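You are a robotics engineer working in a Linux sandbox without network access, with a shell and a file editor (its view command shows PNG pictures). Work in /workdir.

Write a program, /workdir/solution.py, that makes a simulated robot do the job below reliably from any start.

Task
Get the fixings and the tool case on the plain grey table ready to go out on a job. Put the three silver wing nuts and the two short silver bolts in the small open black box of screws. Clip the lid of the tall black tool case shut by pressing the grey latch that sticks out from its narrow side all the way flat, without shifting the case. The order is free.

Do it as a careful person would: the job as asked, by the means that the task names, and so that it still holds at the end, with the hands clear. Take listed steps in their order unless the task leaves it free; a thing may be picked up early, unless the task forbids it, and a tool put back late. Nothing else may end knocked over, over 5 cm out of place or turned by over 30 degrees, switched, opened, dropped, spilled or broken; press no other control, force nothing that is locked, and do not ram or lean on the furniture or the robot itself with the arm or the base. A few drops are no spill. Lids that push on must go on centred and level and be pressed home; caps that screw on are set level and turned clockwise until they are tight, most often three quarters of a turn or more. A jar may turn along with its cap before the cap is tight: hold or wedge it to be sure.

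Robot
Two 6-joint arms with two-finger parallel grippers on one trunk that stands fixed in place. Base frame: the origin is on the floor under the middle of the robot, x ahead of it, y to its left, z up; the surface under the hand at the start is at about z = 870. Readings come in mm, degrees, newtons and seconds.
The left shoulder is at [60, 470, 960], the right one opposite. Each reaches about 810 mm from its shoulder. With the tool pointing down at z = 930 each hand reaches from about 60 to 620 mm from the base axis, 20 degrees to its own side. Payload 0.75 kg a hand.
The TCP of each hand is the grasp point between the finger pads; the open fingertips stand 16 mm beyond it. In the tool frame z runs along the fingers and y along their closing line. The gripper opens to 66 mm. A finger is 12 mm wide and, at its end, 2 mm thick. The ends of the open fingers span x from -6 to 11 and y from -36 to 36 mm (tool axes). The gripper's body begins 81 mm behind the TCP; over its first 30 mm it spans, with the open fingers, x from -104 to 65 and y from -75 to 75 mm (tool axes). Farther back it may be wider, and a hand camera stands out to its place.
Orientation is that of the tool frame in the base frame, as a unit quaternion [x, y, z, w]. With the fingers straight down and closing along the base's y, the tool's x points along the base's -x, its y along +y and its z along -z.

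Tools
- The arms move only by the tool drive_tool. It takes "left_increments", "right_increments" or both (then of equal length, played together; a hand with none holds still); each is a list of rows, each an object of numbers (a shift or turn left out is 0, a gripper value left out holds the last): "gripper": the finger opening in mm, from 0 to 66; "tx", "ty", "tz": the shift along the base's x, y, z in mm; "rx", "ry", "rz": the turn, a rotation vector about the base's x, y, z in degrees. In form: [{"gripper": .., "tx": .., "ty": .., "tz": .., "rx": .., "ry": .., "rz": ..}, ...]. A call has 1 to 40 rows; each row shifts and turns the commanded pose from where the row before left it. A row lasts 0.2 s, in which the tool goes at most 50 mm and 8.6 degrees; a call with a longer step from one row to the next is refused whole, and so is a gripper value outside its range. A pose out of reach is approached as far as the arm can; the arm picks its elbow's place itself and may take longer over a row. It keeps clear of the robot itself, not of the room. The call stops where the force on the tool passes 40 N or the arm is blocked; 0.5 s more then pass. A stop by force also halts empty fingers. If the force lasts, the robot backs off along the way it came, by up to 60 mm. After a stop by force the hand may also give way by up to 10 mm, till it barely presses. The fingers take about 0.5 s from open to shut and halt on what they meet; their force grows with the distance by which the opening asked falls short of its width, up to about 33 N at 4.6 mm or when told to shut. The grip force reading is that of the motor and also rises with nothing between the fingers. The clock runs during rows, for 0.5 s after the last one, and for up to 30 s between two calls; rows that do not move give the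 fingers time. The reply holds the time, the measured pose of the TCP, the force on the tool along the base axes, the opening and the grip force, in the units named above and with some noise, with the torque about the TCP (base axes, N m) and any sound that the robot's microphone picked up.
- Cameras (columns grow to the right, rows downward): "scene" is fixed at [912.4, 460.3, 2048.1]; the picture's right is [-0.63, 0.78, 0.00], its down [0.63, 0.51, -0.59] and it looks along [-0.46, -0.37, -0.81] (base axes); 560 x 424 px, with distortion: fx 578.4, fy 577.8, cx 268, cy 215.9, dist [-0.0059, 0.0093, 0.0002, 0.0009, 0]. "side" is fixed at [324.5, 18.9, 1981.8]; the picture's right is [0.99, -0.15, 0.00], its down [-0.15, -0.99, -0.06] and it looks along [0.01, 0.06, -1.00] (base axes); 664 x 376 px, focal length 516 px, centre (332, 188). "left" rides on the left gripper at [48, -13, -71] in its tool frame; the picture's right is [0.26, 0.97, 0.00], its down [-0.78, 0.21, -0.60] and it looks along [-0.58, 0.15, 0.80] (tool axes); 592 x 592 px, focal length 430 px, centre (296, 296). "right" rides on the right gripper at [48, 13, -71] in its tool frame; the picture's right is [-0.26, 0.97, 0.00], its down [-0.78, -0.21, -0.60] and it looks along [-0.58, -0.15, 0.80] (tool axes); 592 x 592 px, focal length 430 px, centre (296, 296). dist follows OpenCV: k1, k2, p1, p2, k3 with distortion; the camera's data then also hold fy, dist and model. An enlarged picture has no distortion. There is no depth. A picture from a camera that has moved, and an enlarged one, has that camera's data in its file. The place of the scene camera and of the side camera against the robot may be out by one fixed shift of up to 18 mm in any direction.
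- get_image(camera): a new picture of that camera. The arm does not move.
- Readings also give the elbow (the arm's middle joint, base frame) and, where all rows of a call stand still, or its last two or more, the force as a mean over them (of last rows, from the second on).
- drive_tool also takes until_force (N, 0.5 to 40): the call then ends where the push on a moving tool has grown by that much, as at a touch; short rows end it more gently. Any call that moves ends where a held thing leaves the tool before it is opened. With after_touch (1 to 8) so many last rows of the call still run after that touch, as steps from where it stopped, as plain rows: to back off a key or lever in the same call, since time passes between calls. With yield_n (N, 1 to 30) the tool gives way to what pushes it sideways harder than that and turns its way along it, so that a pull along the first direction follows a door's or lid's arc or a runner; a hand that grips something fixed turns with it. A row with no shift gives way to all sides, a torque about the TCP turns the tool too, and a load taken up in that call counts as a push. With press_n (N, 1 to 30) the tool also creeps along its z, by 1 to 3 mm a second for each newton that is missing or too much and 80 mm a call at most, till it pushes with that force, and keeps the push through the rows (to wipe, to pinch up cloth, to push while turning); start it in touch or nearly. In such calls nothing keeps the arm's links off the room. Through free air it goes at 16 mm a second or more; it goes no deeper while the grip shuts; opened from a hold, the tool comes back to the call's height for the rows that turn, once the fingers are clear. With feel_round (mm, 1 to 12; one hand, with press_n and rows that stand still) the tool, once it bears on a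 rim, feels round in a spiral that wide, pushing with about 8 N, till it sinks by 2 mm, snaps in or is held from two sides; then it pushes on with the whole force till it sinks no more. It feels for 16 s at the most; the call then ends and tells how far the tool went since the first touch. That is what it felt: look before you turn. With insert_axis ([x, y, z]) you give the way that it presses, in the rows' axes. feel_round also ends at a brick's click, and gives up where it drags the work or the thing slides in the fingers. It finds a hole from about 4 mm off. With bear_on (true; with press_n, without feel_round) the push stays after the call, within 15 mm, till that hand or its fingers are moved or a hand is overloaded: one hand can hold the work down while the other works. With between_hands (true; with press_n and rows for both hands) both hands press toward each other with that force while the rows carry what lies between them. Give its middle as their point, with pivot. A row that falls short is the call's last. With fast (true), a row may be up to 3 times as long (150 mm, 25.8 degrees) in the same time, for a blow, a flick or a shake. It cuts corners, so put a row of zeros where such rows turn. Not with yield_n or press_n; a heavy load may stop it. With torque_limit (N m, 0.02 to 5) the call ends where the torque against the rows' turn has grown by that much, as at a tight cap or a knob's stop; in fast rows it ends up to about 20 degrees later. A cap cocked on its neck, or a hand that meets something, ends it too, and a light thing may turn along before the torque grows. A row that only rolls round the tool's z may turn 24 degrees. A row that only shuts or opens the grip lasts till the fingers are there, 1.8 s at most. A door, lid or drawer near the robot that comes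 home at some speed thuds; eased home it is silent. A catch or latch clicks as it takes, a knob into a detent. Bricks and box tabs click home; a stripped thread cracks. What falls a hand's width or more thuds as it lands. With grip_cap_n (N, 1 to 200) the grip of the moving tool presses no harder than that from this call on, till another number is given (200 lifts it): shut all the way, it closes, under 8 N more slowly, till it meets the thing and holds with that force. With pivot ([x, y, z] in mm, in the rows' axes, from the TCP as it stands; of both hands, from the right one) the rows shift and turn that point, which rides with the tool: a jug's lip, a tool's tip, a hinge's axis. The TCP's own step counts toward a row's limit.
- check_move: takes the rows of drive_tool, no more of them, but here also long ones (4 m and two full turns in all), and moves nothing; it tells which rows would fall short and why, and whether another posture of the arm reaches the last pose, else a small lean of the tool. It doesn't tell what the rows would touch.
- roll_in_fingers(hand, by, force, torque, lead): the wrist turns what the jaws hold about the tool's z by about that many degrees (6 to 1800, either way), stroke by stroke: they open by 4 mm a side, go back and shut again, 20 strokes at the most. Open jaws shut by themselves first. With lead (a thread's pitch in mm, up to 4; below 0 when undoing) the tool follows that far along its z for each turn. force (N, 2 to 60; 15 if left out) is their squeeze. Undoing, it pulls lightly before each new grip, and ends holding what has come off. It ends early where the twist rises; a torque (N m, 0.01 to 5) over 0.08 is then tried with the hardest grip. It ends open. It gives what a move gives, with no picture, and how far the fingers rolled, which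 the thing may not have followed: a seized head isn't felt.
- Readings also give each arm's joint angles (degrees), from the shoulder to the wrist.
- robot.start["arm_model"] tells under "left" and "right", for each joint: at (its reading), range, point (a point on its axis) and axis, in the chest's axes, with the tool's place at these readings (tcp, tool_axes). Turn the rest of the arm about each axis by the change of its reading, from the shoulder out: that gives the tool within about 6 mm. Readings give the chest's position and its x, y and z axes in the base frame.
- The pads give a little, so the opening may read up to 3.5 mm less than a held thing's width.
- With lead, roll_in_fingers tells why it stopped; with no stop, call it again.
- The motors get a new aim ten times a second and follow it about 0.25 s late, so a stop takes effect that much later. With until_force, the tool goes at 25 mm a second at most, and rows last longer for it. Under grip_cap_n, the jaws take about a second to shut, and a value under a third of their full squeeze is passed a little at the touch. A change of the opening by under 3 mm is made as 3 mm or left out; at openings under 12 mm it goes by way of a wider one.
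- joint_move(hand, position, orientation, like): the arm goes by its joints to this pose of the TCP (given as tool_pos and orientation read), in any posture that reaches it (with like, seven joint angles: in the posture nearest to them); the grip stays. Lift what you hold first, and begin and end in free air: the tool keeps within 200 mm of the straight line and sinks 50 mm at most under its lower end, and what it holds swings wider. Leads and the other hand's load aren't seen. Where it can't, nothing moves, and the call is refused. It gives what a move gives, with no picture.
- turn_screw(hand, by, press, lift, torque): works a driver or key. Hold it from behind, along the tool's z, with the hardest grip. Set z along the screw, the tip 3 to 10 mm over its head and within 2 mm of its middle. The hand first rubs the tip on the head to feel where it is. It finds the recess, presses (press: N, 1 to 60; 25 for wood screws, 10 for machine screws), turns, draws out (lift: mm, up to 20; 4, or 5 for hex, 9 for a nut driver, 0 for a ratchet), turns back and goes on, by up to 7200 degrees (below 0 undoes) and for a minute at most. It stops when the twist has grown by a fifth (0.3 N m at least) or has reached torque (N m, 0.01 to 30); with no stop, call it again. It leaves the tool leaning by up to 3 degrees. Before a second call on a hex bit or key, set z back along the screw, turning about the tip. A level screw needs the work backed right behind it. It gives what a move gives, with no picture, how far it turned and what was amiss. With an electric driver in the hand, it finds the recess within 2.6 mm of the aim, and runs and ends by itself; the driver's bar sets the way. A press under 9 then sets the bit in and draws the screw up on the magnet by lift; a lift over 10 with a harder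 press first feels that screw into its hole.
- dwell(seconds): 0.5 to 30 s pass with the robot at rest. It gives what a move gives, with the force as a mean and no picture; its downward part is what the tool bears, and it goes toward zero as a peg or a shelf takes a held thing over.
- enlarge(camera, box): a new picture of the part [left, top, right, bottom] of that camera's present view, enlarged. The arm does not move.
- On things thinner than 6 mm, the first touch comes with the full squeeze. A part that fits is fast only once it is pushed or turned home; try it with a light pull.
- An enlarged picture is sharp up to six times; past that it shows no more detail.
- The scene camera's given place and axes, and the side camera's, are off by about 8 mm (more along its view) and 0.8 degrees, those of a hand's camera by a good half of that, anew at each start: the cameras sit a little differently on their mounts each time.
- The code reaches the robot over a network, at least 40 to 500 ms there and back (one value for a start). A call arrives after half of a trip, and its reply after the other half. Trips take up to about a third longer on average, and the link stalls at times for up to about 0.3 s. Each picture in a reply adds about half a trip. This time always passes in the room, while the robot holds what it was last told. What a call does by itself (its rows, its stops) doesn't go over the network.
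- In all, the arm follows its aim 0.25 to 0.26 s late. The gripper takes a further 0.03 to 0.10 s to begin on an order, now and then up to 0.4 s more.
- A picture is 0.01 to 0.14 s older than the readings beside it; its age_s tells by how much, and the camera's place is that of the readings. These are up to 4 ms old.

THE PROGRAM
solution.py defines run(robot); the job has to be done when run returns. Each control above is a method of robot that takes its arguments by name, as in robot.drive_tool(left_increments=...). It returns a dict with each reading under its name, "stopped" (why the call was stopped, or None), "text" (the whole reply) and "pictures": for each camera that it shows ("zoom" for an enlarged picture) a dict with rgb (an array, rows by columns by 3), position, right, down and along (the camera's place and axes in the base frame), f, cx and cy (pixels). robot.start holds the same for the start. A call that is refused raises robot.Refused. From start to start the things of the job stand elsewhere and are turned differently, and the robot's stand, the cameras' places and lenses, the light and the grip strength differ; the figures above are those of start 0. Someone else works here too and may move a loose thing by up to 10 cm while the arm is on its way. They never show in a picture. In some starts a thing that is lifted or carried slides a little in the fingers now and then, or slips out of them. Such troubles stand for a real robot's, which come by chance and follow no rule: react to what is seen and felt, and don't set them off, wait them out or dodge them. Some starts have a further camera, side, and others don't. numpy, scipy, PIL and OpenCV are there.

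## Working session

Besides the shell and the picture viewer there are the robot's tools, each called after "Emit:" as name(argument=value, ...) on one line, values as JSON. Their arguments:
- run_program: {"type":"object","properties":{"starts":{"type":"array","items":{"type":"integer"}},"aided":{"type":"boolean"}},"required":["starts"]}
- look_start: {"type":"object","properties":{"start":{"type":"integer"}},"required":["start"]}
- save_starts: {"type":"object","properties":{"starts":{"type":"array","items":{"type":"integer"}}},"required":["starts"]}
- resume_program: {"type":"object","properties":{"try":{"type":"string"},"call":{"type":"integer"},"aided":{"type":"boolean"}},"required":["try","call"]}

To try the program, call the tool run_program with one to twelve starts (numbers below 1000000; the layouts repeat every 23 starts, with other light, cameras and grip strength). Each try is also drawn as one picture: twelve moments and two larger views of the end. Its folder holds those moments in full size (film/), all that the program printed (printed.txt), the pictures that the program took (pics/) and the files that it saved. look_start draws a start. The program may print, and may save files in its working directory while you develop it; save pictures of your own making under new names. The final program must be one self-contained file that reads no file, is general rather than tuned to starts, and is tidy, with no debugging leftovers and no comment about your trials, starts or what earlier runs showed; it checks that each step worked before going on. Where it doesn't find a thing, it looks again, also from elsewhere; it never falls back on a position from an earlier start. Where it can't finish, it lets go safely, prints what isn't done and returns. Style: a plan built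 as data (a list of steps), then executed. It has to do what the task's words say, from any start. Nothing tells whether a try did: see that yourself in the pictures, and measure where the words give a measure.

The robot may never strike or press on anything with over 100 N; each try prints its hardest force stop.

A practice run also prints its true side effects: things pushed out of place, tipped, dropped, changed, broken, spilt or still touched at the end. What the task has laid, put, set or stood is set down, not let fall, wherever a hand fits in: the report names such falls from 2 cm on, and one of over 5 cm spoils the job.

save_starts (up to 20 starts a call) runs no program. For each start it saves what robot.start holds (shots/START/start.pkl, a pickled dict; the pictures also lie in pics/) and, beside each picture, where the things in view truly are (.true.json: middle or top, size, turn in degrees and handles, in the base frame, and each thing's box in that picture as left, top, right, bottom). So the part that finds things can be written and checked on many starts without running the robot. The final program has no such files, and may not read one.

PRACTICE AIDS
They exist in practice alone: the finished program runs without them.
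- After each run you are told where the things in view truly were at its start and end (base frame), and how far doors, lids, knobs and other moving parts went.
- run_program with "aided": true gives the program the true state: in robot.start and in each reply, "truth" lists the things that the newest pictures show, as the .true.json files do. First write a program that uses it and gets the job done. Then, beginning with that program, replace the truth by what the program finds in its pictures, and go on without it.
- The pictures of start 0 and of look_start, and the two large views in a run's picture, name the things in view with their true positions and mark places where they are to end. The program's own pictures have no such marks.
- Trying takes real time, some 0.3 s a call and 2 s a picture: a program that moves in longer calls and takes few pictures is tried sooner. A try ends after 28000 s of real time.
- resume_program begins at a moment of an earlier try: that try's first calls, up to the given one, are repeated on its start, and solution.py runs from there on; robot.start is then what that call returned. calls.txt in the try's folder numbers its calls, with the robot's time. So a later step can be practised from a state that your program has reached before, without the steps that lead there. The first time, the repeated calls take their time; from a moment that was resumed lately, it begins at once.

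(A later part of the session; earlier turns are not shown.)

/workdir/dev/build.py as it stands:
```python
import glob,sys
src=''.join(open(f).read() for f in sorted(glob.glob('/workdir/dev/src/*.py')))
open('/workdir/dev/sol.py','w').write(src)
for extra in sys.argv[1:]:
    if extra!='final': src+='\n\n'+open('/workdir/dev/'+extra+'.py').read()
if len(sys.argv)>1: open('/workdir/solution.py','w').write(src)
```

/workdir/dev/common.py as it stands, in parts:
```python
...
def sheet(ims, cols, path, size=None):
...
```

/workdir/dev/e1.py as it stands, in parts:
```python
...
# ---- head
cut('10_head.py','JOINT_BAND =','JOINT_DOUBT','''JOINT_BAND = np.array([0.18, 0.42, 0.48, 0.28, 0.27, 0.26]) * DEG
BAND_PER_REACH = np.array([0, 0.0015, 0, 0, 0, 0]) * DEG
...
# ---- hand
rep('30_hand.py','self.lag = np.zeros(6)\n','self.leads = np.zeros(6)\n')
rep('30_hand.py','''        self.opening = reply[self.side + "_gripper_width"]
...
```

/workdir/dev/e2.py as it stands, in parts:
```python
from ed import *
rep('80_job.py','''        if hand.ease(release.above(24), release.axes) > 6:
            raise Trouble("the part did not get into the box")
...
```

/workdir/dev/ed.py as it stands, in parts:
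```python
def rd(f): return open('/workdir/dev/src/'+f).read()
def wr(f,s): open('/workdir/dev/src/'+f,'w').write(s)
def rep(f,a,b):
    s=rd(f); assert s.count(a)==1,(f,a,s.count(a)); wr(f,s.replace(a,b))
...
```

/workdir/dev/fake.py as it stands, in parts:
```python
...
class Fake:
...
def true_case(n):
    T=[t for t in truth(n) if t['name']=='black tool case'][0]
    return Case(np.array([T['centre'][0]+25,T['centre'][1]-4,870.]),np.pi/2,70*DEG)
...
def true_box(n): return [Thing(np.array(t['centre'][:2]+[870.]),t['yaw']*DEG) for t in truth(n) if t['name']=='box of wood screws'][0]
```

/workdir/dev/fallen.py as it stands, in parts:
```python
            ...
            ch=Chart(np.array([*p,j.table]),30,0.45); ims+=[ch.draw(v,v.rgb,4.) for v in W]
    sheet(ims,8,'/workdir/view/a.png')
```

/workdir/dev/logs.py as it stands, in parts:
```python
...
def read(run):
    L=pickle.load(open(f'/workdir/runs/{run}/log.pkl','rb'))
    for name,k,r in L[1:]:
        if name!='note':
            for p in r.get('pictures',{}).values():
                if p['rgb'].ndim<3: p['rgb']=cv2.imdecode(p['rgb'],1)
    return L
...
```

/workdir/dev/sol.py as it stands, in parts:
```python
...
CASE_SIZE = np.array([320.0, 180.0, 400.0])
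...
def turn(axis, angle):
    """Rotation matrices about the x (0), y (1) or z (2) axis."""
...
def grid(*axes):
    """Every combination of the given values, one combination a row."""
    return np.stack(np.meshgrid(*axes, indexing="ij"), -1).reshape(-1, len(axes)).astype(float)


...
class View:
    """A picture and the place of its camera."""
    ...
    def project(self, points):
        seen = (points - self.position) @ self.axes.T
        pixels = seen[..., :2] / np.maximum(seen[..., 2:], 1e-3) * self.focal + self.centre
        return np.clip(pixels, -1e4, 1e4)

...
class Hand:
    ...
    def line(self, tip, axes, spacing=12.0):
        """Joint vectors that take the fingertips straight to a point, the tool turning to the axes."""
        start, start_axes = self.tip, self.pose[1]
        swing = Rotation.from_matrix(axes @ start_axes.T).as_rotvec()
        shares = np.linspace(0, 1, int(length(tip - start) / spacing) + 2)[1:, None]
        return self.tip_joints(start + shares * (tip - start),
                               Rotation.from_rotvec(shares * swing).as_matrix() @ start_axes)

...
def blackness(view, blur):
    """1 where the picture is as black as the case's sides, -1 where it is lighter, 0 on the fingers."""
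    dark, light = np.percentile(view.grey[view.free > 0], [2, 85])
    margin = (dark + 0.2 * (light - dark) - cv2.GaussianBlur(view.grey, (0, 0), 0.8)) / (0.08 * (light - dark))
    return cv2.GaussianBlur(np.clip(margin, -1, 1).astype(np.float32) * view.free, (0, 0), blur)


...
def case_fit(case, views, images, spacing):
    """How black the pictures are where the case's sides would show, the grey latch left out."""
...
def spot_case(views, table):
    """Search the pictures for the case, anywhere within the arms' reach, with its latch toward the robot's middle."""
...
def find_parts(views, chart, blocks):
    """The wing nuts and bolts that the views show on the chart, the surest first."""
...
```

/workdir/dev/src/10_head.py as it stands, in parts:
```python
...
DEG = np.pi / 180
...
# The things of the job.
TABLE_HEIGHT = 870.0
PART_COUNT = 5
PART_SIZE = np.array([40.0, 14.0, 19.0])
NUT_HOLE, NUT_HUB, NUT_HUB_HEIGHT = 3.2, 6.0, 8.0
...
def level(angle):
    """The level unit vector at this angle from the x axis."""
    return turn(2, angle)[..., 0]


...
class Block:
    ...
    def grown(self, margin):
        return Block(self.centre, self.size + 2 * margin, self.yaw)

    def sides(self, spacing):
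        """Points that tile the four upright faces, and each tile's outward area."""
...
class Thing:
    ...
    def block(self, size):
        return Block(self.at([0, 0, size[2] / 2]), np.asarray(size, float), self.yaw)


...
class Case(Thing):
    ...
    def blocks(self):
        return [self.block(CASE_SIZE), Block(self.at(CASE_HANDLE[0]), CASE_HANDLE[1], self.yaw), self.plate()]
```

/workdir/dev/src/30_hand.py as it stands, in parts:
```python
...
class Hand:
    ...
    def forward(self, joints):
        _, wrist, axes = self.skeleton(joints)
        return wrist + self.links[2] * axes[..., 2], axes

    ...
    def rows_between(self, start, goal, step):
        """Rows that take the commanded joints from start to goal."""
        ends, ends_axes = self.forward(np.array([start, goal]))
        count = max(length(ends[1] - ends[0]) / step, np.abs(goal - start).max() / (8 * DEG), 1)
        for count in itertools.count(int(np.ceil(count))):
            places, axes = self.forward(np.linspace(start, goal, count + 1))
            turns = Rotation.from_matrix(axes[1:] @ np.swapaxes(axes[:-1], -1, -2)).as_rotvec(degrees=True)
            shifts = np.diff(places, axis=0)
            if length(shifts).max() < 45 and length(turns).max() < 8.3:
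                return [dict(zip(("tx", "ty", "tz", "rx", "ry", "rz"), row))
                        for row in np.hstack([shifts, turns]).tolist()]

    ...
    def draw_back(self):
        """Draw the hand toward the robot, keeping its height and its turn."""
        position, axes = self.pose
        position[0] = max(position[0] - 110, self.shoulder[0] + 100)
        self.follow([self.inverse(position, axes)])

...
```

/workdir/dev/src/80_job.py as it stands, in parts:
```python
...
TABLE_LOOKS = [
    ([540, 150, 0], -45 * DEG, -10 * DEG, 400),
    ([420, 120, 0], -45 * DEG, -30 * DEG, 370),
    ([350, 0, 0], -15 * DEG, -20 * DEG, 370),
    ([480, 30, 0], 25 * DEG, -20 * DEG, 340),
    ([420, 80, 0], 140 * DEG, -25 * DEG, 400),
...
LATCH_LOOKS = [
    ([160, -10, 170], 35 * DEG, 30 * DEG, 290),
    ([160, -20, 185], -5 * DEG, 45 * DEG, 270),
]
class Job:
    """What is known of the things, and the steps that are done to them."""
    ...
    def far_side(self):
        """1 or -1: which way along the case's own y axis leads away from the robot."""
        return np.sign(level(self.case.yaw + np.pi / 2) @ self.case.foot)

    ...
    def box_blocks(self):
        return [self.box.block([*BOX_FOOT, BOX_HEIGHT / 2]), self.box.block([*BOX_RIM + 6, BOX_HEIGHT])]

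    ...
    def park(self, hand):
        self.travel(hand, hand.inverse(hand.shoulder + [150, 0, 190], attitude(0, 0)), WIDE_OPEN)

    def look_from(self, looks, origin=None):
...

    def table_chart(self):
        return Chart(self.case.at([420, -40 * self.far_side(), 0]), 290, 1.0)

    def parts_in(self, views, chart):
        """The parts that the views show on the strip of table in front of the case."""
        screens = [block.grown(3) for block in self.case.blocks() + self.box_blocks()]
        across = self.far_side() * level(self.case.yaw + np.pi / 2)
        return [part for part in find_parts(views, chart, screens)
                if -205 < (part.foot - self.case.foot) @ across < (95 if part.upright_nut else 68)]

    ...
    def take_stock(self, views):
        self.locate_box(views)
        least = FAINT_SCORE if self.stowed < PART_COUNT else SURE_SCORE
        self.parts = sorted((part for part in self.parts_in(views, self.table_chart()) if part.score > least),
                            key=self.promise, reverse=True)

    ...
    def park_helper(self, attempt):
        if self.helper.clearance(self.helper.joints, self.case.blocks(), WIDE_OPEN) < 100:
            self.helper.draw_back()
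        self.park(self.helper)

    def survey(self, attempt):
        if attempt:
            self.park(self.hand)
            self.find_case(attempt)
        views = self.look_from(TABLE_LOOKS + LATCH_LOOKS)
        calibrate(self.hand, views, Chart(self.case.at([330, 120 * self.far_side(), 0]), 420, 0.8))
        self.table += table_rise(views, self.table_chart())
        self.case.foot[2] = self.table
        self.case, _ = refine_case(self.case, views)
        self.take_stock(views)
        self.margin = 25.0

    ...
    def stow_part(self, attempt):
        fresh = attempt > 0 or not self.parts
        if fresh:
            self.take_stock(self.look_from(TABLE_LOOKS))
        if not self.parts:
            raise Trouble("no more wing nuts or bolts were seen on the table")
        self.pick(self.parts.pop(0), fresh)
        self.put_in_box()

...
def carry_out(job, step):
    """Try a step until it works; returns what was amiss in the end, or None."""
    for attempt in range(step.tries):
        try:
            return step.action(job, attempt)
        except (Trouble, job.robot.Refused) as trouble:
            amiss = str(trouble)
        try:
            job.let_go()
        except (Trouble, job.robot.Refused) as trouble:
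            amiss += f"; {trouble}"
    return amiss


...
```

```bash
cd /workdir/dev; python3 - <<'E'
from ed import *
rep('30_hand.py','ends, ends_axes = self.forward(np.array([start, goal]))','ends = self.forward(np.array([start, goal]))[0]')
rep('10_head.py','''TABLE_HEIGHT = 870.0
''','''TABLE_HEIGHT = 870.0
TABLE_EDGES, EDGE_GLARE = (-205.0, 95.0), 27.0
''')
f='80_job.py'
rep(f,'''        """The parts that the views show on the strip of table in front of the case."""
        screens = [block.grown(3) for block in self.case.blocks() + self.box_blocks()]
        across = self.far_side() * level(self.case.yaw + np.pi / 2)
        return [part for part in find_parts(views, chart, screens)
                if -205 < (part.foot - self.case.foot) @ across < (95 if part.upright_nut else 68)]''',
'''        """The parts that the views show on the table, whose far edge glints like a bolt and is left out for them."""
        screens = [block.grown(3) for block in self.case.blocks() + self.box_blocks()]
        across, (near, far) = self.far_side() * level(self.case.yaw + np.pi / 2), TABLE_EDGES
        return [part for part in find_parts(views, chart, screens)
                if near < (part.foot - self.case.foot) @ across < far - (0 if part.upright_nut else EDGE_GLARE)]''')
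rep(f,'''    def table_chart(self):''','''    def look_over_table(self, attempt):
        """Pictures of the whole table; after a second attempt they are taken from other sides."""
        veer = 35 * DEG * (attempt // 2) * (-1) ** attempt
        return self.look_from([(target, heading + veer, *rest) for target, heading, *rest in TABLE_LOOKS])

    def table_chart(self):''')
rep(f,'views = self.look_from(TABLE_LOOKS + LATCH_LOOKS)','views = self.look_over_table(attempt) + self.look_from(LATCH_LOOKS)')
s=rd(f); assert s.count('self.take_stock(self.look_from(TABLE_LOOKS))')==2
wr(f,s.replace('self.take_stock(self.look_from(TABLE_LOOKS))','self.take_stock(self.look_over_table(attempt))'))
rep(f,'''    """Try a step until it works; returns what was amiss in the end, or None."""
''','''    """Try a step until it works; returns what was amiss in the end, or None."""
    setbacks = (Trouble, job.robot.Refused, ValueError, cv2.error)
''')
s=rd(f); wr(f,s.replace('except (Trouble, job.robot.Refused) as trouble:','except setbacks as trouble:'))
E
sed -i 's/except (Trouble,job.robot.Refused) as e: say(.== TROUBLE.,e)/except Exception as e: say("== TROUBLE",e,"" if isinstance(e,Trouble) else traceback.format_exc())/' trace.py
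python3 build.py final; python3 t_unused.py; cat > t_veer.py <<'E'
from fake import *
import sys
for n in map(int,sys.argv[1:]):
    f=Fake(n); j=Job(f); j.hand,j.helper=j.hands; j.case=true_case(n); j.box=true_box(n); out=[]
    j.park_helper(0)
    for margin,attempts in((70,(0,2)),(25,(2,3,4,0))):
        j.margin=margin
        for a in attempts:
            try:
                j.look_over_table(a)
                if margin==70: j.look_from(LATCH_LOOKS); j.park(j.hand); [h.draw_back() for h in j.hands]
                out.append('ok')
            except Trouble as e: out.append(str(e))
    j.park(j.hand)
    print(n,out,[(h.joints/DEG).round() for h in j.hands],flush=True)
E
(python3 t_veer.py 0 7 3 > a.txt &  python3 t_veer.py 9 4 13 > b.txt; wait); cat a.txt b.txt
```

```text
unused def run
[] 1345
0 ['ok', 'ok', 'ok', 'ok', 'ok', 'ok'] [array([  0., -25.,  93.,  -0., 112.,  -0.]), array([  0., -33.,  97.,  -0., 117.,   0.])]
7 ['ok', 'ok', 'ok', 'ok', 'ok', 'ok'] [array([ -0., -25.,  93.,   0., 112.,  -0.]), array([ -0., -33.,  97.,  -0., 117.,  -0.])]
3 ['ok', 'ok', 'ok', 'ok', 'ok', 'ok'] [array([  0., -25.,  93.,   0., 112.,   0.]), array([  0., -33.,  97.,   0., 117.,   0.])]
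9 ['ok', 'ok', 'ok', 'ok', 'ok', 'ok'] [array([  0., -25.,  93.,   0., 112.,   0.]), array([  0., -33.,  97.,  -0., 117.,   0.])]
4 ['ok', 'ok', 'ok', 'ok', 'ok', 'ok'] [array([ -0., -25.,  93.,   0., 112.,  -0.]), array([  0., -33.,  97.,   0., 117.,  -0.])]
13 ['ok', 'ok', 'ok', 'ok', 'ok', 'ok'] [array([  0., -25.,  93.,   0., 112.,   0.]), array([  0., -33.,  97.,  -0., 117.,   0.])]
```

```bash
cd /workdir/dev; python3 build.py devtail trace exp_full
```

```text
(no output)
```

Emit:
run_program(starts=[302,325,314,315,303,305,307,308,309,311,312,313])

```text
start 302: the program ran to its end; ended at 397 s after 185 calls; force stops 0; side effects: none; picture: runs/030_start302/film.png
truly, at the start (base frame, mm): wing nut middle [503.0, 97.0, 880.0], turned 49.0 degrees; box of wood screws middle [422.0, 40.0, 896.0], turned 108.0 degrees; wing nut middle [388.0, 235.0, 880.0], turned 142.0 degrees; wing nut middle [485.0, -73.0, 880.0], turned -130.0 degrees; short hex bolt middle [347.0, 162.0, 874.0], turned -90.0 degrees; short hex bolt middle [313.0, 42.0, 874.0], turned -90.0 degrees; tool case catch middle [525.0, -95.0, 1070.0], turned to 70.0 degrees (shut 0.0, open 80.0); black tool case middle [445.0, -286.0, 1090.0], turned 90.0 degrees; tool case lid middle [549.0, -291.0, 1072.0], turned to 0.0 degrees (shut 0.0, open 170.0); left magnet knob middle [623.0, -475.0, 921.0], turned to 0.0 degrees (shut 0.0, open 180.0); magnetic board comb middle [628.0, -557.0, 882.0], slid to 0.0 (shut 0.0, open 9.0)
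truly, at the end (base frame, mm): wing nut middle [418.0, 65.0, 883.0], turned -148.0 degrees; box of wood screws middle [422.0, 41.0, 896.0], turned 108.0 degrees; wing nut middle [431.0, 11.0, 883.0], turned 19.0 degrees; wing nut middle [419.0, 38.0, 884.0], turned -77.0 degrees; short hex bolt middle [406.0, 36.0, 878.0], turned 172.0 degrees; short hex bolt middle [429.0, 0.0, 878.0], turned 90.0 degrees; tool case catch middle [499.0, -124.0, 1070.0], turned to -0.0 degrees (shut 0.0, open 80.0); black tool case middle [444.0, -289.0, 1090.0], turned 90.0 degrees; tool case lid middle [548.0, -293.0, 1072.0], turned to 0.0 degrees (shut 0.0, open 170.0)
truly, parts that move: tool case catch turns from 0 (shut) to 80 (open) degrees: 70 at the start, -0 to 70 on the way, -0 at the end; tool case lid turns from 0 (shut) to 170 (open) degrees: 0 at the start, 0 to 0 on the way, 0 at the end; left magnet knob turns from 0 (shut) to 180 (open) degrees: 0 at the start, 0 to 0 on the way, 0 at the end; magnetic board comb slides from 0 (shut) to 9 (open) mm: 0 at the start, 0 to 0 on the way, 0 at the end; middle outfeed drawer slides from 0 (shut) to 220 (open) mm: 0 at the start, 0 to 0 on the way, 0 at the end; right outfeed drawer slides from 0 (shut) to 220 (open) mm: 0 at the start, 0 to 0 on the way, 0 at the end; left outfeed drawer slides from 0 (shut) to 220 (open) mm: 0 at the start, 0 to 0 on the way, 0 at the end

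start 325: the program ran to its end; ended at 435 s after 218 calls; force stops 0; side effects: none; picture: runs/030_start325/film.png
truly, at the start (base frame, mm): wing nut middle [503.0, 97.0, 880.0], turned 48.0 degrees; box of wood screws middle [422.0, 40.0, 896.0], turned 108.0 degrees; wing nut middle [388.0, 235.0, 880.0], turned 142.0 degrees; wing nut middle [485.0, -73.0, 880.0], turned -130.0 degrees; short hex bolt middle [347.0, 162.0, 874.0], turned -90.0 degrees; short hex bolt middle [313.0, 42.0, 874.0], turned -90.0 degrees; tool case catch middle [525.0, -95.0, 1070.0], turned to 70.0 degrees (shut 0.0, open 80.0); black tool case middle [445.0, -286.0, 1090.0], turned 90.0 degrees; tool case lid middle [549.0, -291.0, 1072.0], turned to 0.0 degrees (shut 0.0, open 170.0)
truly, at the end (base frame, mm): wing nut middle [419.0, 31.0, 880.0], turned 37.0 degrees; box of wood screws middle [416.0, 44.0, 896.0], turned 109.0 degrees; wing nut middle [411.0, 60.0, 883.0], turned 18.0 degrees; wing nut middle [419.0, 41.0, 884.0], turned -81.0 degrees; short hex bolt middle [403.0, 34.0, 877.0], turned 169.0 degrees; short hex bolt middle [424.0, 9.0, 878.0], turned 96.0 degrees; tool case catch middle [500.0, -121.0, 1070.0], turned to -0.0 degrees (shut 0.0, open 80.0); black tool case middle [444.0, -287.0, 1090.0], turned 90.0 degrees; tool case lid middle [548.0, -291.0, 1072.0], turned to 0.0 degrees (shut 0.0, open 170.0)
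truly, parts that move: tool case catch turns from 0 (shut) to 80 (open) degrees: 70 at the start, -0 to 70 on the way, -0 at the end; tool case lid turns from 0 (shut) to 170 (open) degrees: 0 at the start, 0 to 0 on the way, 0 at the end; middle outfeed drawer slides from 0 (shut) to 220 (open) mm: 0 at the start, 0 to 0 on the way, 0 at the end; left magnet knob turns from 0 (shut) to 180 (open) degrees: 0 at the start, 0 to 0 on the way, 0 at the end; right outfeed drawer slides from 0 (shut) to 220 (open) mm: 0 at the start, 0 to 0 on the way, 0 at the end
T: put part 3 of  0 the part is not in the fingers

start 314: the program ran to its end; ended at 492 s after 208 calls; force stops 0; side effects: none; picture: runs/030_start314/film.png
truly, at the start (base frame, mm): wing nut middle [406.0, 236.0, 880.0], turned -79.0 degrees; box of wood screws middle [454.0, 67.0, 896.0], turned -93.0 degrees; wing nut middle [536.0, 158.0, 880.0], turned -92.0 degrees; wing nut middle [380.0, -30.0, 880.0], turned -29.0 degrees; short hex bolt middle [347.0, 162.0, 874.0], turned -90.0 degrees; short hex bolt middle [313.0, 42.0, 874.0], turned -90.0 degrees; tool case catch middle [525.0, -95.0, 1070.0], turned to 70.0 degrees (shut 0.0, open 80.0); black tool case middle [445.0, -286.0, 1090.0], turned 90.0 degrees; tool case lid middle [549.0, -291.0, 1072.0], turned to 0.0 degrees (shut 0.0, open 170.0); left magnet knob middle [623.0, -475.0, 921.0], turned to 0.0 degrees (shut 0.0, open 180.0); magnetic board comb middle [628.0, -557.0, 882.0], slid to 0.0 (shut 0.0, open 9.0)
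truly, at the end (base frame, mm): wing nut middle [460.0, 94.0, 878.0], turned -33.0 degrees; box of wood screws middle [453.0, 70.0, 896.0], turned -94.0 degrees; wing nut middle [454.0, 59.0, 880.0], turned -20.0 degrees; wing nut middle [458.0, 65.0, 891.0], turned 86.0 degrees; short hex bolt middle [473.0, 66.0, 878.0], turned 24.0 degrees; short hex bolt middle [458.0, 29.0, 878.0], turned 101.0 degrees; tool case catch middle [499.0, -123.0, 1070.0], turned to -0.0 degrees (shut 0.0, open 80.0); black tool case middle [443.0, -289.0, 1090.0], turned 91.0 degrees; tool case lid middle [548.0, -292.0, 1072.0], turned to 0.0 degrees (shut 0.0, open 170.0)
truly, parts that move: tool case catch turns from 0 (shut) to 80 (open) degrees: 70 at the start, -0 to 70 on the way, -0 at the end; tool case lid turns from 0 (shut) to 170 (open) degrees: 0 at the start, 0 to 0 on the way, 0 at the end; left magnet knob turns from 0 (shut) to 180 (open) degrees: 0 at the start, 0 to 0 on the way, 0 at the end; magnetic board comb slides from 0 (shut) to 9 (open) mm: 0 at the start, 0 to 0 on the way, 0 at the end; middle outfeed drawer slides from 0 (shut) to 220 (open) mm: 0 at the start, 0 to 0 on the way, 0 at the end; small magnetic board comb slides from 0 (shut) to 8 (open) mm: -0 at the start, -0 to -0 on the way, -0 at the end
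T: put part 3 of  0 the part is no longer where it was seen

start 315: the program ran to its end; ended at 493 s after 223 calls; force stops 0; side effects: none; picture: runs/030_start315/film.png
truly, at the start (base frame, mm): wing nut middle [315.0, 170.0, 880.0], turned 106.0 degrees; box of wood screws middle [405.0, 86.0, 896.0], turned -173.0 degrees; wing nut middle [540.0, 116.0, 880.0], turned 74.0 degrees; wing nut middle [434.0, 9.0, 880.0], turned -9.0 degrees; short hex bolt middle [347.0, 212.0, 874.0], turned -90.0 degrees; short hex bolt middle [313.0, 92.0, 874.0], turned -90.0 degrees; tool case catch middle [525.0, -45.0, 1070.0], turned to 70.0 degrees (shut 0.0, open 80.0); black tool case middle [445.0, -236.0, 1090.0], turned 90.0 degrees; tool case lid middle [549.0, -241.0, 1072.0], turned to 0.0 degrees (shut 0.0, open 170.0); left magnet knob middle [623.0, -425.0, 921.0], turned to 0.0 degrees (shut 0.0, open 180.0); magnetic board comb middle [628.0, -507.0, 882.0], slid to 0.0 (shut 0.0, open 9.0)
truly, at the end (base frame, mm): wing nut middle [382.0, 79.0, 885.0], turned 89.0 degrees; box of wood screws middle [405.0, 86.0, 896.0], turned -173.0 degrees; wing nut middle [399.0, 90.0, 882.0], turned -158.0 degrees; wing nut middle [406.0, 107.0, 878.0], turned -161.0 degrees; short hex bolt middle [400.0, 61.0, 877.0], turned -71.0 degrees; short hex bolt middle [417.0, 86.0, 885.0], turned 138.0 degrees; tool case catch middle [498.0, -73.0, 1070.0], turned to -0.0 degrees (shut 0.0, open 80.0); black tool case middle [443.0, -239.0, 1090.0], turned 91.0 degrees; tool case lid middle [548.0, -242.0, 1072.0], turned to 0.0 degrees (shut 0.0, open 170.0)
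truly, parts that move: tool case catch turns from 0 (shut) to 80 (open) degrees: 70 at the start, -0 to 70 on the way, -0 at the end; tool case lid turns from 0 (shut) to 170 (open) degrees: 0 at the start, 0 to 0 on the way, 0 at the end; left magnet knob turns from 0 (shut) to 180 (open) degrees: 0 at the start, 0 to 0 on the way, 0 at the end; magnetic board comb slides from 0 (shut) to 9 (open) mm: 0 at the start, 0 to 0 on the way, 0 at the end; middle outfeed drawer slides from 0 (shut) to 220 (open) mm: 0 at the start, 0 to 0 on the way, 0 at the end; right outfeed drawer slides from 0 (shut) to 220 (open) mm: 0 at the start, 0 to 0 on the way, 0 at the end
T: put part 2 of  0 the part is no longer where it was seen
T: put part 5 of  0 the part is no longer where it was seen

start 303: the program ran to its end; ended at 433 s after 191 calls; force stops 0; side effects: none; picture: runs/030_start303/film.png
truly, at the start (base frame, mm): wing nut middle [366.0, 254.0, 880.0], turned 135.0 degrees; box of wood screws middle [482.0, 55.0, 896.0], turned 121.0 degrees; wing nut middle [571.0, 279.0, 880.0], turned 20.0 degrees; wing nut middle [426.0, -41.0, 880.0], turned -177.0 degrees; short hex bolt middle [397.0, 162.0, 874.0], turned -90.0 degrees; short hex bolt middle [363.0, 42.0, 874.0], turned -90.0 degrees; tool case catch middle [575.0, -95.0, 1070.0], turned to 70.0 degrees (shut 0.0, open 80.0); black tool case middle [495.0, -286.0, 1090.0], turned 90.0 degrees; tool case lid middle [599.0, -291.0, 1072.0], turned to 0.0 degrees (shut 0.0, open 170.0); left magnet knob middle [673.0, -475.0, 921.0], turned to 0.0 degrees (shut 0.0, open 180.0)
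truly, at the end (base frame, mm): wing nut middle [485.0, 52.0, 883.0], turned 43.0 degrees; box of wood screws middle [482.0, 55.0, 896.0], turned 121.0 degrees; wing nut middle [507.0, 31.0, 883.0], turned -151.0 degrees; wing nut middle [496.0, 46.0, 889.0], turned -45.0 degrees; short hex bolt middle [467.0, 36.0, 878.0], turned -163.0 degrees; short hex bolt middle [507.0, 58.0, 878.0], turned -18.0 degrees; tool case catch middle [550.0, -123.0, 1070.0], turned to -0.0 degrees (shut 0.0, open 80.0); black tool case middle [494.0, -289.0, 1090.0], turned 90.0 degrees
truly, parts that move: tool case catch turns from 0 (shut) to 80 (open) degrees: 70 at the start, -0 to 70 on the way, -0 at the end; tool case lid turns from 0 (shut) to 170 (open) degrees: 0 at the start, 0 to 0 on the way, 0 at the end; left magnet knob turns from 0 (shut) to 180 (open) degrees: 0 at the start, 0 to 0 on the way, 0 at the end; middle outfeed drawer slides from 0 (shut) to 220 (open) mm: 0 at the start, 0 to 0 on the way, 0 at the end; right outfeed drawer slides from 0 (shut) to 220 (open) mm: 0 at the start, 0 to 0 on the way, 0 at the end
T: survey the tab 0 there is no place to look from

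start 305: the program ran to its end; ended at 456 s after 205 calls; force stops 0; side effects: none; picture: runs/030_start305/film.png
truly, at the start (base frame, mm): wing nut middle [360.0, 352.0, 880.0], turned -28.0 degrees; box of wood screws middle [500.0, 151.0, 896.0], turned 41.0 degrees; wing nut middle [455.0, 379.0, 880.0], turned -54.0 degrees; wing nut middle [447.0, 12.0, 880.0], turned 96.0 degrees; short hex bolt middle [347.0, 262.0, 874.0], turned -90.0 degrees; short hex bolt middle [313.0, 142.0, 874.0], turned -90.0 degrees; tool case catch middle [525.0, 5.0, 1070.0], turned to 70.0 degrees (shut 0.0, open 80.0); black tool case middle [445.0, -186.0, 1090.0], turned 90.0 degrees; tool case lid middle [549.0, -191.0, 1072.0], turned to 0.0 degrees (shut 0.0, open 170.0); left magnet knob middle [623.0, -375.0, 921.0], turned to 0.0 degrees (shut 0.0, open 180.0); magnetic board comb middle [628.0, -457.0, 882.0], slid to 0.0 (shut 0.0, open 9.0)
truly, at the end (base frame, mm): box of wood screws middle [498.0, 150.0, 896.0], turned 41.0 degrees; wing nut middle [517.0, 161.0, 883.0], turned -49.0 degrees; wing nut middle [503.0, 157.0, 888.0], turned 71.0 degrees; short hex bolt middle [502.0, 143.0, 877.0], turned 58.0 degrees; short hex bolt middle [488.0, 134.0, 877.0], turned 53.0 degrees; tool case catch middle [500.0, -23.0, 1070.0], turned to -0.0 degrees (shut 0.0, open 80.0); black tool case middle [444.0, -188.0, 1090.0], turned 90.0 degrees; tool case lid middle [548.0, -192.0, 1072.0], turned to 0.0 degrees (shut 0.0, open 170.0)
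truly, parts that move: tool case catch turns from 0 (shut) to 80 (open) degrees: 70 at the start, -0 to 70 on the way, -0 at the end; tool case lid turns from 0 (shut) to 170 (open) degrees: 0 at the start, 0 to 0 on the way, 0 at the end; left magnet knob turns from 0 (shut) to 180 (open) degrees: 0 at the start, 0 to 0 on the way, 0 at the end; magnetic board comb slides from 0 (shut) to 9 (open) mm: 0 at the start, 0 to 0 on the way, 0 at the end; middle outfeed drawer slides from 0 (shut) to 220 (open) mm: 0 at the start, 0 to 0 on the way, 0 at the end; small magnetic board comb slides from 0 (shut) to 8 (open) mm: -0 at the start, -0 to -0 on the way, -0 at the end; right outfeed drawer slides from 0 (shut) to 220 (open) mm: 0 at the start, 0 to 0 on the way, 0 at the end
T: put part 4 of  0 the part is not in the fingers

start 307: the program ran to its end; ended at 404 s after 182 calls; force stops 0; side effects: none; picture: runs/030_start307/film.png
truly, at the start (base frame, mm): wing nut middle [431.0, 285.0, 880.0], turned 113.0 degrees; box of wood screws middle [491.0, 107.0, 896.0], turned -15.0 degrees; wing nut middle [512.0, 198.0, 880.0], turned -107.0 degrees; wing nut middle [477.0, 4.0, 880.0], turned 10.0 degrees; short hex bolt middle [347.0, 212.0, 874.0], turned -90.0 degrees; short hex bolt middle [313.0, 92.0, 874.0], turned -90.0 degrees; tool case catch middle [525.0, -45.0, 1070.0], turned to 70.0 degrees (shut 0.0, open 80.0); black tool case middle [445.0, -236.0, 1090.0], turned 90.0 degrees; tool case lid middle [549.0, -241.0, 1072.0], turned to 0.0 degrees (shut 0.0, open 170.0); left magnet knob middle [623.0, -425.0, 921.0], turned to 0.0 degrees (shut 0.0, open 180.0); magnetic board comb middle [628.0, -507.0, 882.0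], slid to 0.0 (shut 0.0, open 9.0)
truly, at the end (base frame, mm): wing nut middle [517.0, 105.0, 883.0], turned 68.0 degrees; box of wood screws middle [491.0, 107.0, 896.0], turned -15.0 degrees; wing nut middle [473.0, 112.0, 883.0], turned 76.0 degrees; wing nut middle [499.0, 110.0, 883.0], turned -39.0 degrees; short hex bolt middle [494.0, 90.0, 878.0], turned 86.0 degrees; short hex bolt middle [512.0, 123.0, 878.0], turned 91.0 degrees; tool case catch middle [499.0, -72.0, 1070.0], turned to -0.0 degrees (shut 0.0, open 80.0); black tool case middle [444.0, -237.0, 1090.0], turned 90.0 degrees; tool case lid middle [548.0, -241.0, 1072.0], turned to 0.0 degrees (shut 0.0, open 170.0)
truly, parts that move: tool case catch turns from 0 (shut) to 80 (open) degrees: 70 at the start, -0 to 70 on the way, -0 at the end; tool case lid turns from 0 (shut) to 170 (open) degrees: 0 at the start, 0 to 0 on the way, 0 at the end; left magnet knob turns from 0 (shut) to 180 (open) degrees: 0 at the start, 0 to 0 on the way, 0 at the end; magnetic board comb slides from 0 (shut) to 9 (open) mm: 0 at the start, 0 to 0 on the way, 0 at the end; middle outfeed drawer slides from 0 (shut) to 220 (open) mm: 0 at the start, 0 to 0 on the way, 0 at the end; small magnetic board comb slides from 0 (shut) to 8 (open) mm: -0 at the start, -0 to -0 on the way, -0 at the end; right outfeed drawer slides from 0 (shut) to 220 (open) mm: 0 at the start, 0 to 0 on the way, 0 at the end

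start 308: the program ran to its end; ended at 366 s after 181 calls; force stops 0; side effects: none; picture: runs/030_start308/film.png
truly, at the start (base frame, mm): wing nut middle [420.0, 279.0, 880.0], turned 136.0 degrees; box of wood screws middle [459.0, 23.0, 896.0], turned 91.0 degrees; wing nut middle [431.0, 175.0, 880.0], turned -24.0 degrees; wing nut middle [308.0, -49.0, 880.0], turned -145.0 degrees; short hex bolt middle [297.0, 162.0, 874.0], turned -90.0 degrees; short hex bolt middle [263.0, 42.0, 874.0], turned -90.0 degrees; tool case catch middle [475.0, -95.0, 1070.0], turned to 70.0 degrees (shut 0.0, open 80.0); black tool case middle [395.0, -286.0, 1090.0], turned 90.0 degrees; tool case lid middle [499.0, -291.0, 1072.0], turned to 0.0 degrees (shut 0.0, open 170.0); left magnet knob middle [573.0, -475.0, 921.0], turned to 0.0 degrees (shut 0.0, open 180.0); magnetic board comb middle [578.0, -557.0, 882.0], slid to 0.0 (shut 0.0, open 9.0); large magnetic feather board middle [621.0, -501.0, 890.0], turned -39.0 degrees; right magnet knob middle [656.0, -543.0, 921.0], turned to 0.0 degrees (shut 0.0, open 180.0)
truly, at the end (base frame, mm): wing nut middle [449.0, 3.0, 883.0], turned 7.0 degrees; box of wood screws middle [458.0, 28.0, 896.0], turned 91.0 degrees; wing nut middle [464.0, 40.0, 883.0], turned 0.0 degrees; wing nut middle [472.0, 27.0, 884.0], turned 155.0 degrees; short hex bolt middle [438.0, 22.0, 878.0], turned 147.0 degrees; short hex bolt middle [455.0, -9.0, 877.0], turned 76.0 degrees; tool case catch middle [450.0, -121.0, 1070.0], turned to -0.0 degrees (shut 0.0, open 80.0); black tool case middle [394.0, -287.0, 1090.0], turned 90.0 degrees; tool case lid middle [499.0, -291.0, 1072.0], turned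 to 0.0 degrees (shut 0.0, open 170.0); left magnet knob middle [573.0, -475.0, 921.0], turned to 0.0 degrees (shut 0.0, open 180.0); right outfeed drawer middle [314.0, -387.0, 726.0], slid to 0.0 (shut 0.0, open 220.0)
truly, parts that move: tool case catch turns from 0 (shut) to 80 (open) degrees: 70 at the start, -0 to 70 on the way, -0 at the end; tool case lid turns from 0 (shut) to 170 (open) degrees: 0 at the start, 0 to 0 on the way, 0 at the end; left magnet knob turns from 0 (shut) to 180 (open) degrees: 0 at the start, 0 to 0 on the way, 0 at the end; magnetic board comb slides from 0 (shut) to 9 (open) mm: 0 at the start, 0 to 0 on the way, 0 at the end; right magnet knob turns from 0 (shut) to 180 (open) degrees: 0 at the start, 0 to 0 on the way, 0 at the end; right outfeed drawer slides from 0 (shut) to 220 (open) mm: 0 at the start, 0 to 0 on the way, 0 at the end; middle outfeed drawer slides from 0 (shut) to 220 (open) mm: 0 at the start, 0 to 0 on the way, 0 at the end; small magnetic board comb slides from 0 (shut) to 8 (open) mm: -0 at the start, -0 to -0 on the way, -0 at the end

start 309: the simulator could not run this start; take another

start 311: the program ran to its end; ended at 441 s after 202 calls; force stops 0; side effects: none; picture: runs/030_start311/film.png
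truly, at the start (base frame, mm): wing nut middle [456.0, 239.0, 880.0], turned 12.0 degrees; box of wood screws middle [416.0, 27.0, 896.0], turned 154.0 degrees; wing nut middle [507.0, 172.0, 880.0], turned 33.0 degrees; wing nut middle [413.0, -67.0, 880.0], turned 49.0 degrees; short hex bolt middle [347.0, 162.0, 874.0], turned -90.0 degrees; short hex bolt middle [313.0, 42.0, 874.0], turned -90.0 degrees; tool case catch middle [525.0, -95.0, 1070.0], turned to 70.0 degrees (shut 0.0, open 80.0); black tool case middle [445.0, -286.0, 1090.0], turned 90.0 degrees; tool case lid middle [549.0, -291.0, 1072.0], turned to 0.0 degrees (shut 0.0, open 170.0); left magnet knob middle [623.0, -475.0, 921.0], turned to 0.0 degrees (shut 0.0, open 180.0); magnetic board comb middle [628.0, -557.0, 882.0], slid to 0.0 (shut 0.0, open 9.0)
truly, at the end (base frame, mm): wing nut middle [395.0, 20.0, 878.0], turned 121.0 degrees; box of wood screws middle [416.0, 27.0, 896.0], turned 154.0 degrees; wing nut middle [421.0, 20.0, 883.0], turned 62.0 degrees; wing nut middle [438.0, 6.0, 884.0], turned 57.0 degrees; short hex bolt middle [432.0, 46.0, 878.0], turned 54.0 degrees; short hex bolt middle [439.0, 33.0, 878.0], turned -126.0 degrees; tool case catch middle [499.0, -124.0, 1070.0], turned to -0.0 degrees (shut 0.0, open 80.0); black tool case middle [444.0, -290.0, 1090.0], turned 91.0 degrees; tool case lid middle [548.0, -293.0, 1072.0], turned to 0.0 degrees (shut 0.0, open 170.0)
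truly, parts that move: tool case catch turns from 0 (shut) to 80 (open) degrees: 70 at the start, -0 to 70 on the way, -0 at the end; tool case lid turns from 0 (shut) to 170 (open) degrees: 0 at the start, 0 to 0 on the way, 0 at the end; left magnet knob turns from 0 (shut) to 180 (open) degrees: 0 at the start, 0 to 0 on the way, 0 at the end; magnetic board comb slides from 0 (shut) to 9 (open) mm: 0 at the start, 0 to 0 on the way, 0 at the end; middle outfeed drawer slides from 0 (shut) to 220 (open) mm: 0 at the start, 0 to 0 on the way, 0 at the end
T: put part 5 of  0 the part is no longer where it was seen

start 312: the program ran to its end; ended at 365 s after 187 calls; force stops 0; side effects: none; picture: runs/030_start312/film.png
truly, at the start (base frame, mm): wing nut middle [283.0, 92.0, 880.0], turned 127.0 degrees; box of wood screws middle [383.0, 57.0, 896.0], turned 30.0 degrees; wing nut middle [417.0, 297.0, 880.0], turned -35.0 degrees; wing nut middle [324.0, -30.0, 880.0], turned 14.0 degrees; short hex bolt middle [297.0, 162.0, 874.0], turned -90.0 degrees; short hex bolt middle [263.0, 42.0, 874.0], turned -90.0 degrees; tool case catch middle [475.0, -95.0, 1070.0], turned to 70.0 degrees (shut 0.0, open 80.0); black tool case middle [395.0, -286.0, 1090.0], turned 90.0 degrees; tool case lid middle [499.0, -291.0, 1072.0], turned to 0.0 degrees (shut 0.0, open 170.0); left magnet knob middle [573.0, -475.0, 921.0], turned to 0.0 degrees (shut 0.0, open 180.0); magnetic board comb middle [578.0, -557.0, 882.0], slid to 0.0 (shut 0.0, open 9.0); large magnetic feather board middle [621.0, -501.0, 890.0], turned -39.0 degrees; right magnet knob middle [656.0, -543.0, 921.0], turned to 0.0 degrees (shut 0.0, open 180.0)
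truly, at the end (base frame, mm): wing nut middle [382.0, 67.0, 884.0], turned 85.0 degrees; box of wood screws middle [383.0, 57.0, 896.0], turned 30.0 degrees; wing nut middle [383.0, 41.0, 879.0], turned 63.0 degrees; short hex bolt middle [400.0, 44.0, 878.0], turned -36.0 degrees; short hex bolt middle [350.0, 60.0, 878.0], turned 143.0 degrees; tool case catch middle [446.0, -124.0, 1070.0], turned to -0.0 degrees (shut 0.0, open 80.0); black tool case middle [392.0, -291.0, 1090.0], turned 91.0 degrees; tool case lid middle [497.0, -293.0, 1072.0], turned to 0.0 degrees (shut 0.0, open 170.0); left magnet knob middle [573.0, -475.0, 921.0], turned to 0.0 degrees (shut 0.0, open 180.0); right outfeed drawer middle [314.0, -387.0, 726.0], slid to 0.0 (shut 0.0, open 220.0)
truly, parts that move: tool case catch turns from 0 (shut) to 80 (open) degrees: 70 at the start, -0 to 70 on the way, -0 at the end; tool case lid turns from 0 (shut) to 170 (open) degrees: 0 at the start, 0 to 0 on the way, 0 at the end; left magnet knob turns from 0 (shut) to 180 (open) degrees: 0 at the start, 0 to 0 on the way, 0 at the end; magnetic board comb slides from 0 (shut) to 9 (open) mm: 0 at the start, 0 to 0 on the way, 0 at the end; right magnet knob turns from 0 (shut) to 180 (open) degrees: 0 at the start, 0 to 0 on the way, 0 at the end; middle outfeed drawer slides from 0 (shut) to 220 (open) mm: 0 at the start, 0 to 0 on the way, 0 at the end; small magnetic board comb slides from 0 (shut) to 8 (open) mm: -0 at the start, -0 to -0 on the way, -0 at the end; left outfeed drawer slides from 0 (shut) to 220 (open) mm: 0 at the start, 0 to 0 on the way, 0 at the end

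start 313: the program ran to its end; ended at 386 s after 182 calls; force stops 0; side effects: none; picture: runs/030_start313/film.png
truly, at the start (base frame, mm): wing nut middle [537.0, 271.0, 880.0], turned 113.0 degrees; box of wood screws middle [485.0, 103.0, 896.0], turned 48.0 degrees; wing nut middle [495.0, 233.0, 880.0], turned 68.0 degrees; wing nut middle [387.0, 66.0, 880.0], turned -82.0 degrees; short hex bolt middle [347.0, 262.0, 874.0], turned -90.0 degrees; short hex bolt middle [313.0, 142.0, 874.0], turned -90.0 degrees; tool case catch middle [525.0, 5.0, 1070.0], turned to 70.0 degrees (shut 0.0, open 80.0); black tool case middle [445.0, -186.0, 1090.0], turned 90.0 degrees; tool case lid middle [549.0, -191.0, 1072.0], turned to 0.0 degrees (shut 0.0, open 170.0); left magnet knob middle [623.0, -375.0, 921.0], turned to 0.0 degrees (shut 0.0, open 180.0); magnetic board comb middle [628.0, -457.0, 882.0], slid to 0.0 (shut 0.0, open 9.0)
truly, at the end (base frame, mm): wing nut middle [459.0, 74.0, 878.0], turned 144.0 degrees; box of wood screws middle [485.0, 103.0, 896.0], turned 48.0 degrees; wing nut middle [513.0, 129.0, 883.0], turned 151.0 degrees; wing nut middle [491.0, 119.0, 884.0], turned -102.0 degrees; short hex bolt middle [474.0, 89.0, 877.0], turned 40.0 degrees; short hex bolt middle [490.0, 102.0, 877.0], turned -39.0 degrees; tool case catch middle [498.0, -22.0, 1070.0], turned to -0.0 degrees (shut 0.0, open 80.0); black tool case middle [443.0, -188.0, 1090.0], turned 91.0 degrees; tool case lid middle [548.0, -191.0, 1072.0], turned to 0.0 degrees (shut 0.0, open 170.0)
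truly, parts that move: tool case catch turns from 0 (shut) to 80 (open) degrees: 70 at the start, -0 to 70 on the way, -0 at the end; tool case lid turns from 0 (shut) to 170 (open) degrees: 0 at the start, 0 to 0 on the way, 0 at the end; left magnet knob turns from 0 (shut) to 180 (open) degrees: 0 at the start, 0 to 0 on the way, 0 at the end; magnetic board comb slides from 0 (shut) to 9 (open) mm: 0 at the start, 0 to 0 on the way, 0 at the end; middle outfeed drawer slides from 0 (shut) to 220 (open) mm: 0 at the start, 0 to 0 on the way, 0 at the end; right outfeed drawer slides from 0 (shut) to 220 (open) mm: 0 at the start, 0 to 0 on the way, 0 at the end; small magnetic board comb slides from 0 (shut) to 8 (open) mm: -0 at the start, -0 to -0 on the way, -0 at the end
```

```bash
cd /workdir/dev; for s in 325 305 314 315 311 312; do echo $s; grep -E "(>> find_parts|TROUBLE|grip_cap_n)" ../runs/030_start$s/dbg.txt | sed -E 's/B\[ ?(5[5-9][0-9]|[67][0-9][0-9])\.[^]]*\] y[-0-9]* s[0-9.]*,? ?//g; s/.*\] w/ w/; s/>> find_parts//' | grep -v "w 0.0" | cut -c1-170 | tr '\n' '|' | sed 's/  */ /g'; echo; done; sed -n '1,/STEP swing/p' ../runs/030_start303/dbg.txt | grep -v get_image | cut -c1-120 | grep -v -E "^ +[0-9]+ l "; sed -n '1,/TROUBLE/p' ../runs/030_start303/dbg.txt | grep -c "camera': 'left"
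```

```text
325
 [N[501.5 93.3] y48 s0.86, N[386.5 231.3] y142 s0.84, N[482.5 -77.7] y50 s0.64, B[313.6 39.9] y171 s0.68, B[549.8 390.2] y103 s0.60, B[344.4 159.4] y8 s0.56, B[549.4 33| [B[311.9 38.7] y164 s0.52]| w 4.9 29.2 | [B[345.3 159.3] y11 s0.48]| w 4.8 28.5 | [N[502. 92.8] y48 s0.91, ]|== TROUBLE the part is not in the fingers | [N[386.8 231.6] y142 s0.86, N[469.8 146.6] y42 s0.85, N[482.8 -77.4] y50 s0.60, B[549.1 390.8] y94 s0.34, B[548.4 139.8] y87 s0.28, ]| [N[387.3 232.6] y142 s0.89]| w 11.7 28.8 | [N[470.3 146.1] y40 s0.92, B[423.6 116.8] y48 s0.26]| w 11.7 28.7 | [N[484.3 -76.4] y44 s0.87]| w 33.5 7.4 | [B[548.6 390.8] y92 s0.47, B[237.4 316. ] y15 s0.33, ]|
305
 [N[448.6 370.4] y126 s0.84, N[352.6 345.4] y152 s0.82, N[434.6 3.4] y94 s0.65, B[305.6 136.7] y171 s0.67, B[336.9 255.4] y11 s0.54, B[540.9 225.4] y85 s0.29, ]| [B[305.1 137.9] y167 s0.62]| w 4.6 32.9 | [B[335.3 255.6] y5 s0.63]| w 4.6 32.8 | [N[448.1 370.9] y126 s0.87]| w 11.5 32.6 | [N[353.1 345.9] y152 s0.89]|== TROUBLE the part is not in the fingers | [N[363. 402.3] y154 s0.84, N[435. 4.3] y94 s0.68, B[229.3 377.1] y129 s0.39, B[208.5 -43.7] y91 s0.38, B[549.3 484.8] y110 s0.33, B[541.2 258.2] y93 s0.30, ]| [N[363. 402.8] y154 s0.89]| w 11.5 33.2 | [N[435. 3.8] y94 s0.93]| w 11.8 32.3 | [B[547.7 483.9] y104 s0.44, B[229.2 375.6] y42 s0.40, B[541.2 257. ] y93 s0.30, B[209. -46.4] y90 s0.30, B[541.9 223.3] y91 s0.28, B[541.1 90.8] y47 s0.27]|
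314
 [N[541.6 152.3] y88 s0.85, N[384.6 -35.7] y150 s0.83, N[411.6 231.3] y100 s0.83, B[320.4 38.3] y173 s0.68, B[350.5 157.2] y11 s0.56, ]| [B[320.9 36.9] y172 s0.59]| w 4.6 33.1 | [B[348.7 157.8] y187 s0.65]| w 4.8 32.8 | [N[503.6 202.8] y70 s0.83, ]|== TROUBLE the part is no longer where it was seen | [N[412.5 231.3] y100 s0.85, N[503.5 204.3] y70 s0.84, N[384.5 -35.7] y150 s0.81, ]| [N[413.5 231.3] y100 s0.84]| w 11.7 33.3 | [N[502. 204.3] y72 s0.86]| w 11.7 33.2 | [N[384.5 -35.7] y150 s0.89]| w 11.4 33.1 | [B[230.4 298.1] y77 s0.30, ]|
315
 [N[428.3 0.2] y170 s0.86, N[311.3 163.2] y104 s0.81, N[536.3 105.2] y74 s0.81, B[343.7 205.3] y8 s0.59, B[311.9 86.6] y170 s0.55, B[548.4 184.1] y85 s0.29, ]| [B[341.2 205.5] y4 s0.53]| w 4.7 33.1 | []|== TROUBLE the part is no longer where it was seen | [N[428.3 -0.2] y170 s0.84, N[536.3 105.8] y74 s0.80, N[311.3 162.8] y104 s0.78, B[312.1 86. ] y168 s0.51, B[217.5 289.8] y93 s0.37, B[235.8 356.1] y42 s0.31, ]| [N[427.3 -0.2] y170 s0.93]| w 11.8 32.7 | [N[536.8 105.8] y74 s0.88, B[547.3 144.7] y88 s0.27]| w 33.6 5.6 | [N[310.8 164.8] y104 s0.90]| w 11.5 33.3 | []|== TROUBLE the part is no longer where it was seen | [B[311.9 86.2] y168 s0.49, B[217.8 285.8] y94 s0.32, B[226.1 355.8] y84 s0.31, ]| [B[313.8 85.2] y167 s0.40]| w 4.7 33.3 | [B[218.1 288.9] y93 s0.33, B[235.1 351.9] y33 s0.30, B[549.6 165. ] y92 s0.28, B[547.1 77.5] y91 s0.26, ]|
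311
 [N[452.4 230.1] y12 s0.87, N[404.4 -74.9] y48 s0.78, N[502.4 162.1] y32 s0.77, B[309.1 36.8] y171 s0.64, B[341.4 155.9] y6 s0.60, B[545.1 134.3] y81 s0.28, B[238.8 269.| [B[309.8 34.9] y170 s0.59]| w 4.8 32.3 | [B[342.6 155.5] y8 s0.56]| w 4.8 31.7 | [N[453.4 229.6] y12 s0.93]| w 11.5 31.7 | [N[402.9 -75.9] y48 s0.89]| w 13.0 32.1 | []|== TROUBLE the part is no longer where it was seen | [N[480.2 259. ] y28 s0.84, B[546.6 34.5] y107 s0.31, ]| [N[481.7 258.5] y28 s0.93]| w 11.5 32.2 | [B[543.6 29.5] y88 s0.33, ]|
312
 [N[416.7 294.5] y144 s0.85, N[322.7 -31.5] y14 s0.82, N[282.7 89.5] y126 s0.69, B[265.3 42. ] y172 s0.63, B[295.7 160.6] y8 s0.56, B[534.9 391.9] y85 s0.39, B[500.7 38| [N[282.8 89.5] y128 s0.87, B[265.1 40.2] y-7 s0.53]| w 4.8 33.3 | [B[298.2 161.4] y6 s0.66]| w 4.7 33.4 | [N[416.7 295.5] y144 s0.86]| w 11.6 33.2 | [N[323.7 -32. ] y14 s0.90]| w 13.0 32.7 | [N[281.2 91. ] y126 s0.85]| w 11.6 32.8 | [B[502.2 390. ] y80 s0.64, B[504.4 41.1] y107 s0.33, ]|
== STEP find the tool case 0
>> spot_case case [ 465.4 -228.3  870. ] y-177.3 o80.0
== STEP move the idle hand aside 0
  2 r t4 7  [190.2, -470.3, 1156.5] F [7.2, -2.6, 7.3] w 66.0 0.0  
  3 r t5 4  [210.9, -469.4, 1151.9] F [-7.0, 1.9, -7.7] w 66.0 0.1  
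== STEP survey the table 0
== TROUBLE there is no place to look from 
== STEP survey the table 1
  8 r t20 5  [159.2, -468.6, 1150.7] F [7.1, -2.7, 9.4] w 66.0 0.2  
>> spot_case case [ 548.  -300.6  870. ] y96.8 o80.0
>> table_rise 0.9680625471195448
>> refine_box thing [481.6  54.1] y121.6
>> find_box thing [481.6  54.1] y121.6
>> find_parts [N[364.6 252.6] y136 s0.87, N[568.6 277.6] y20 s0.85, N[424.6 -42.4] y4 s0.82, B[363.9  42.2] y173 s0.67, 
== STEP swing the latch most of the way 0
1
```

```bash
cd /workdir/dev; cat draw.py | head -30; cat > t_case4.py <<'E'
from logs import *
from fake import true_case
L=read('030_start303'); ims=[]
for name,k,r in L[1:]:
    if name=='get_image' and k['camera']=='scene':
        v=View(r['pictures']['scene']); c=spot_case([v],870.); b=blackness(v,3.0); print(c,v.position)
        im=v.rgb.copy()
        for cc,col in((c,(255,0,0)),(true_case(4),(0,255,0))):
            B=cc.block(CASE_SIZE); P=B.centre+grid(*[[-.5,.5]]*3)*B.size@turn(2,B.yaw).T; Q=v.project(P).astype(int)
            for i in range(8):
                for j in (1,2,4):
                    if not i&j: cv2.line(im,tuple(map(int,Q[i])),tuple(map(int,Q[i|j])),col)
            print(case_fit(cc,[v],[b],10.))
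        ims+=[im,np.repeat(np.uint8(127-b*127)[...,None],3,2)]; break
sheet(ims,2,'/workdir/view/a.png')
E
python3 t_case4.py
```

```text
from common import *
from sol import *
def draw_block(im,view,b,col=(0,255,0)):
    c=grid([-.5,.5],[-.5,.5],[-.5,.5]); P=b.centre+(c*b.size)@turn(2,b.yaw).T
    for i in range(8):
        for j in range(i):
            if np.abs(c[i]-c[j]).sum()==1:
                L=P[i]+np.linspace(0,1,20)[:,None]*(P[j]-P[i]); L=L[(L-view.position)@view.axes[2]>20]
                if len(L)>1: cv2.polylines(im,[np.round(view.project(L)*8).astype(np.int32)],False,col,1,cv2.LINE_AA,3)
    return im
def draw_case(im,view,c,col=(0,255,0)):
    for b in c.blocks(): draw_block(im,view,b,col)
    return im
Case(foot=array([ 465.4, -228.3,  870. ]), yaw=np.float64(-3.094359531505013), opening=1.3962634015954636) [1112.1 -113.5 1581.9]
27230.5274145978
25961.48642319039
```

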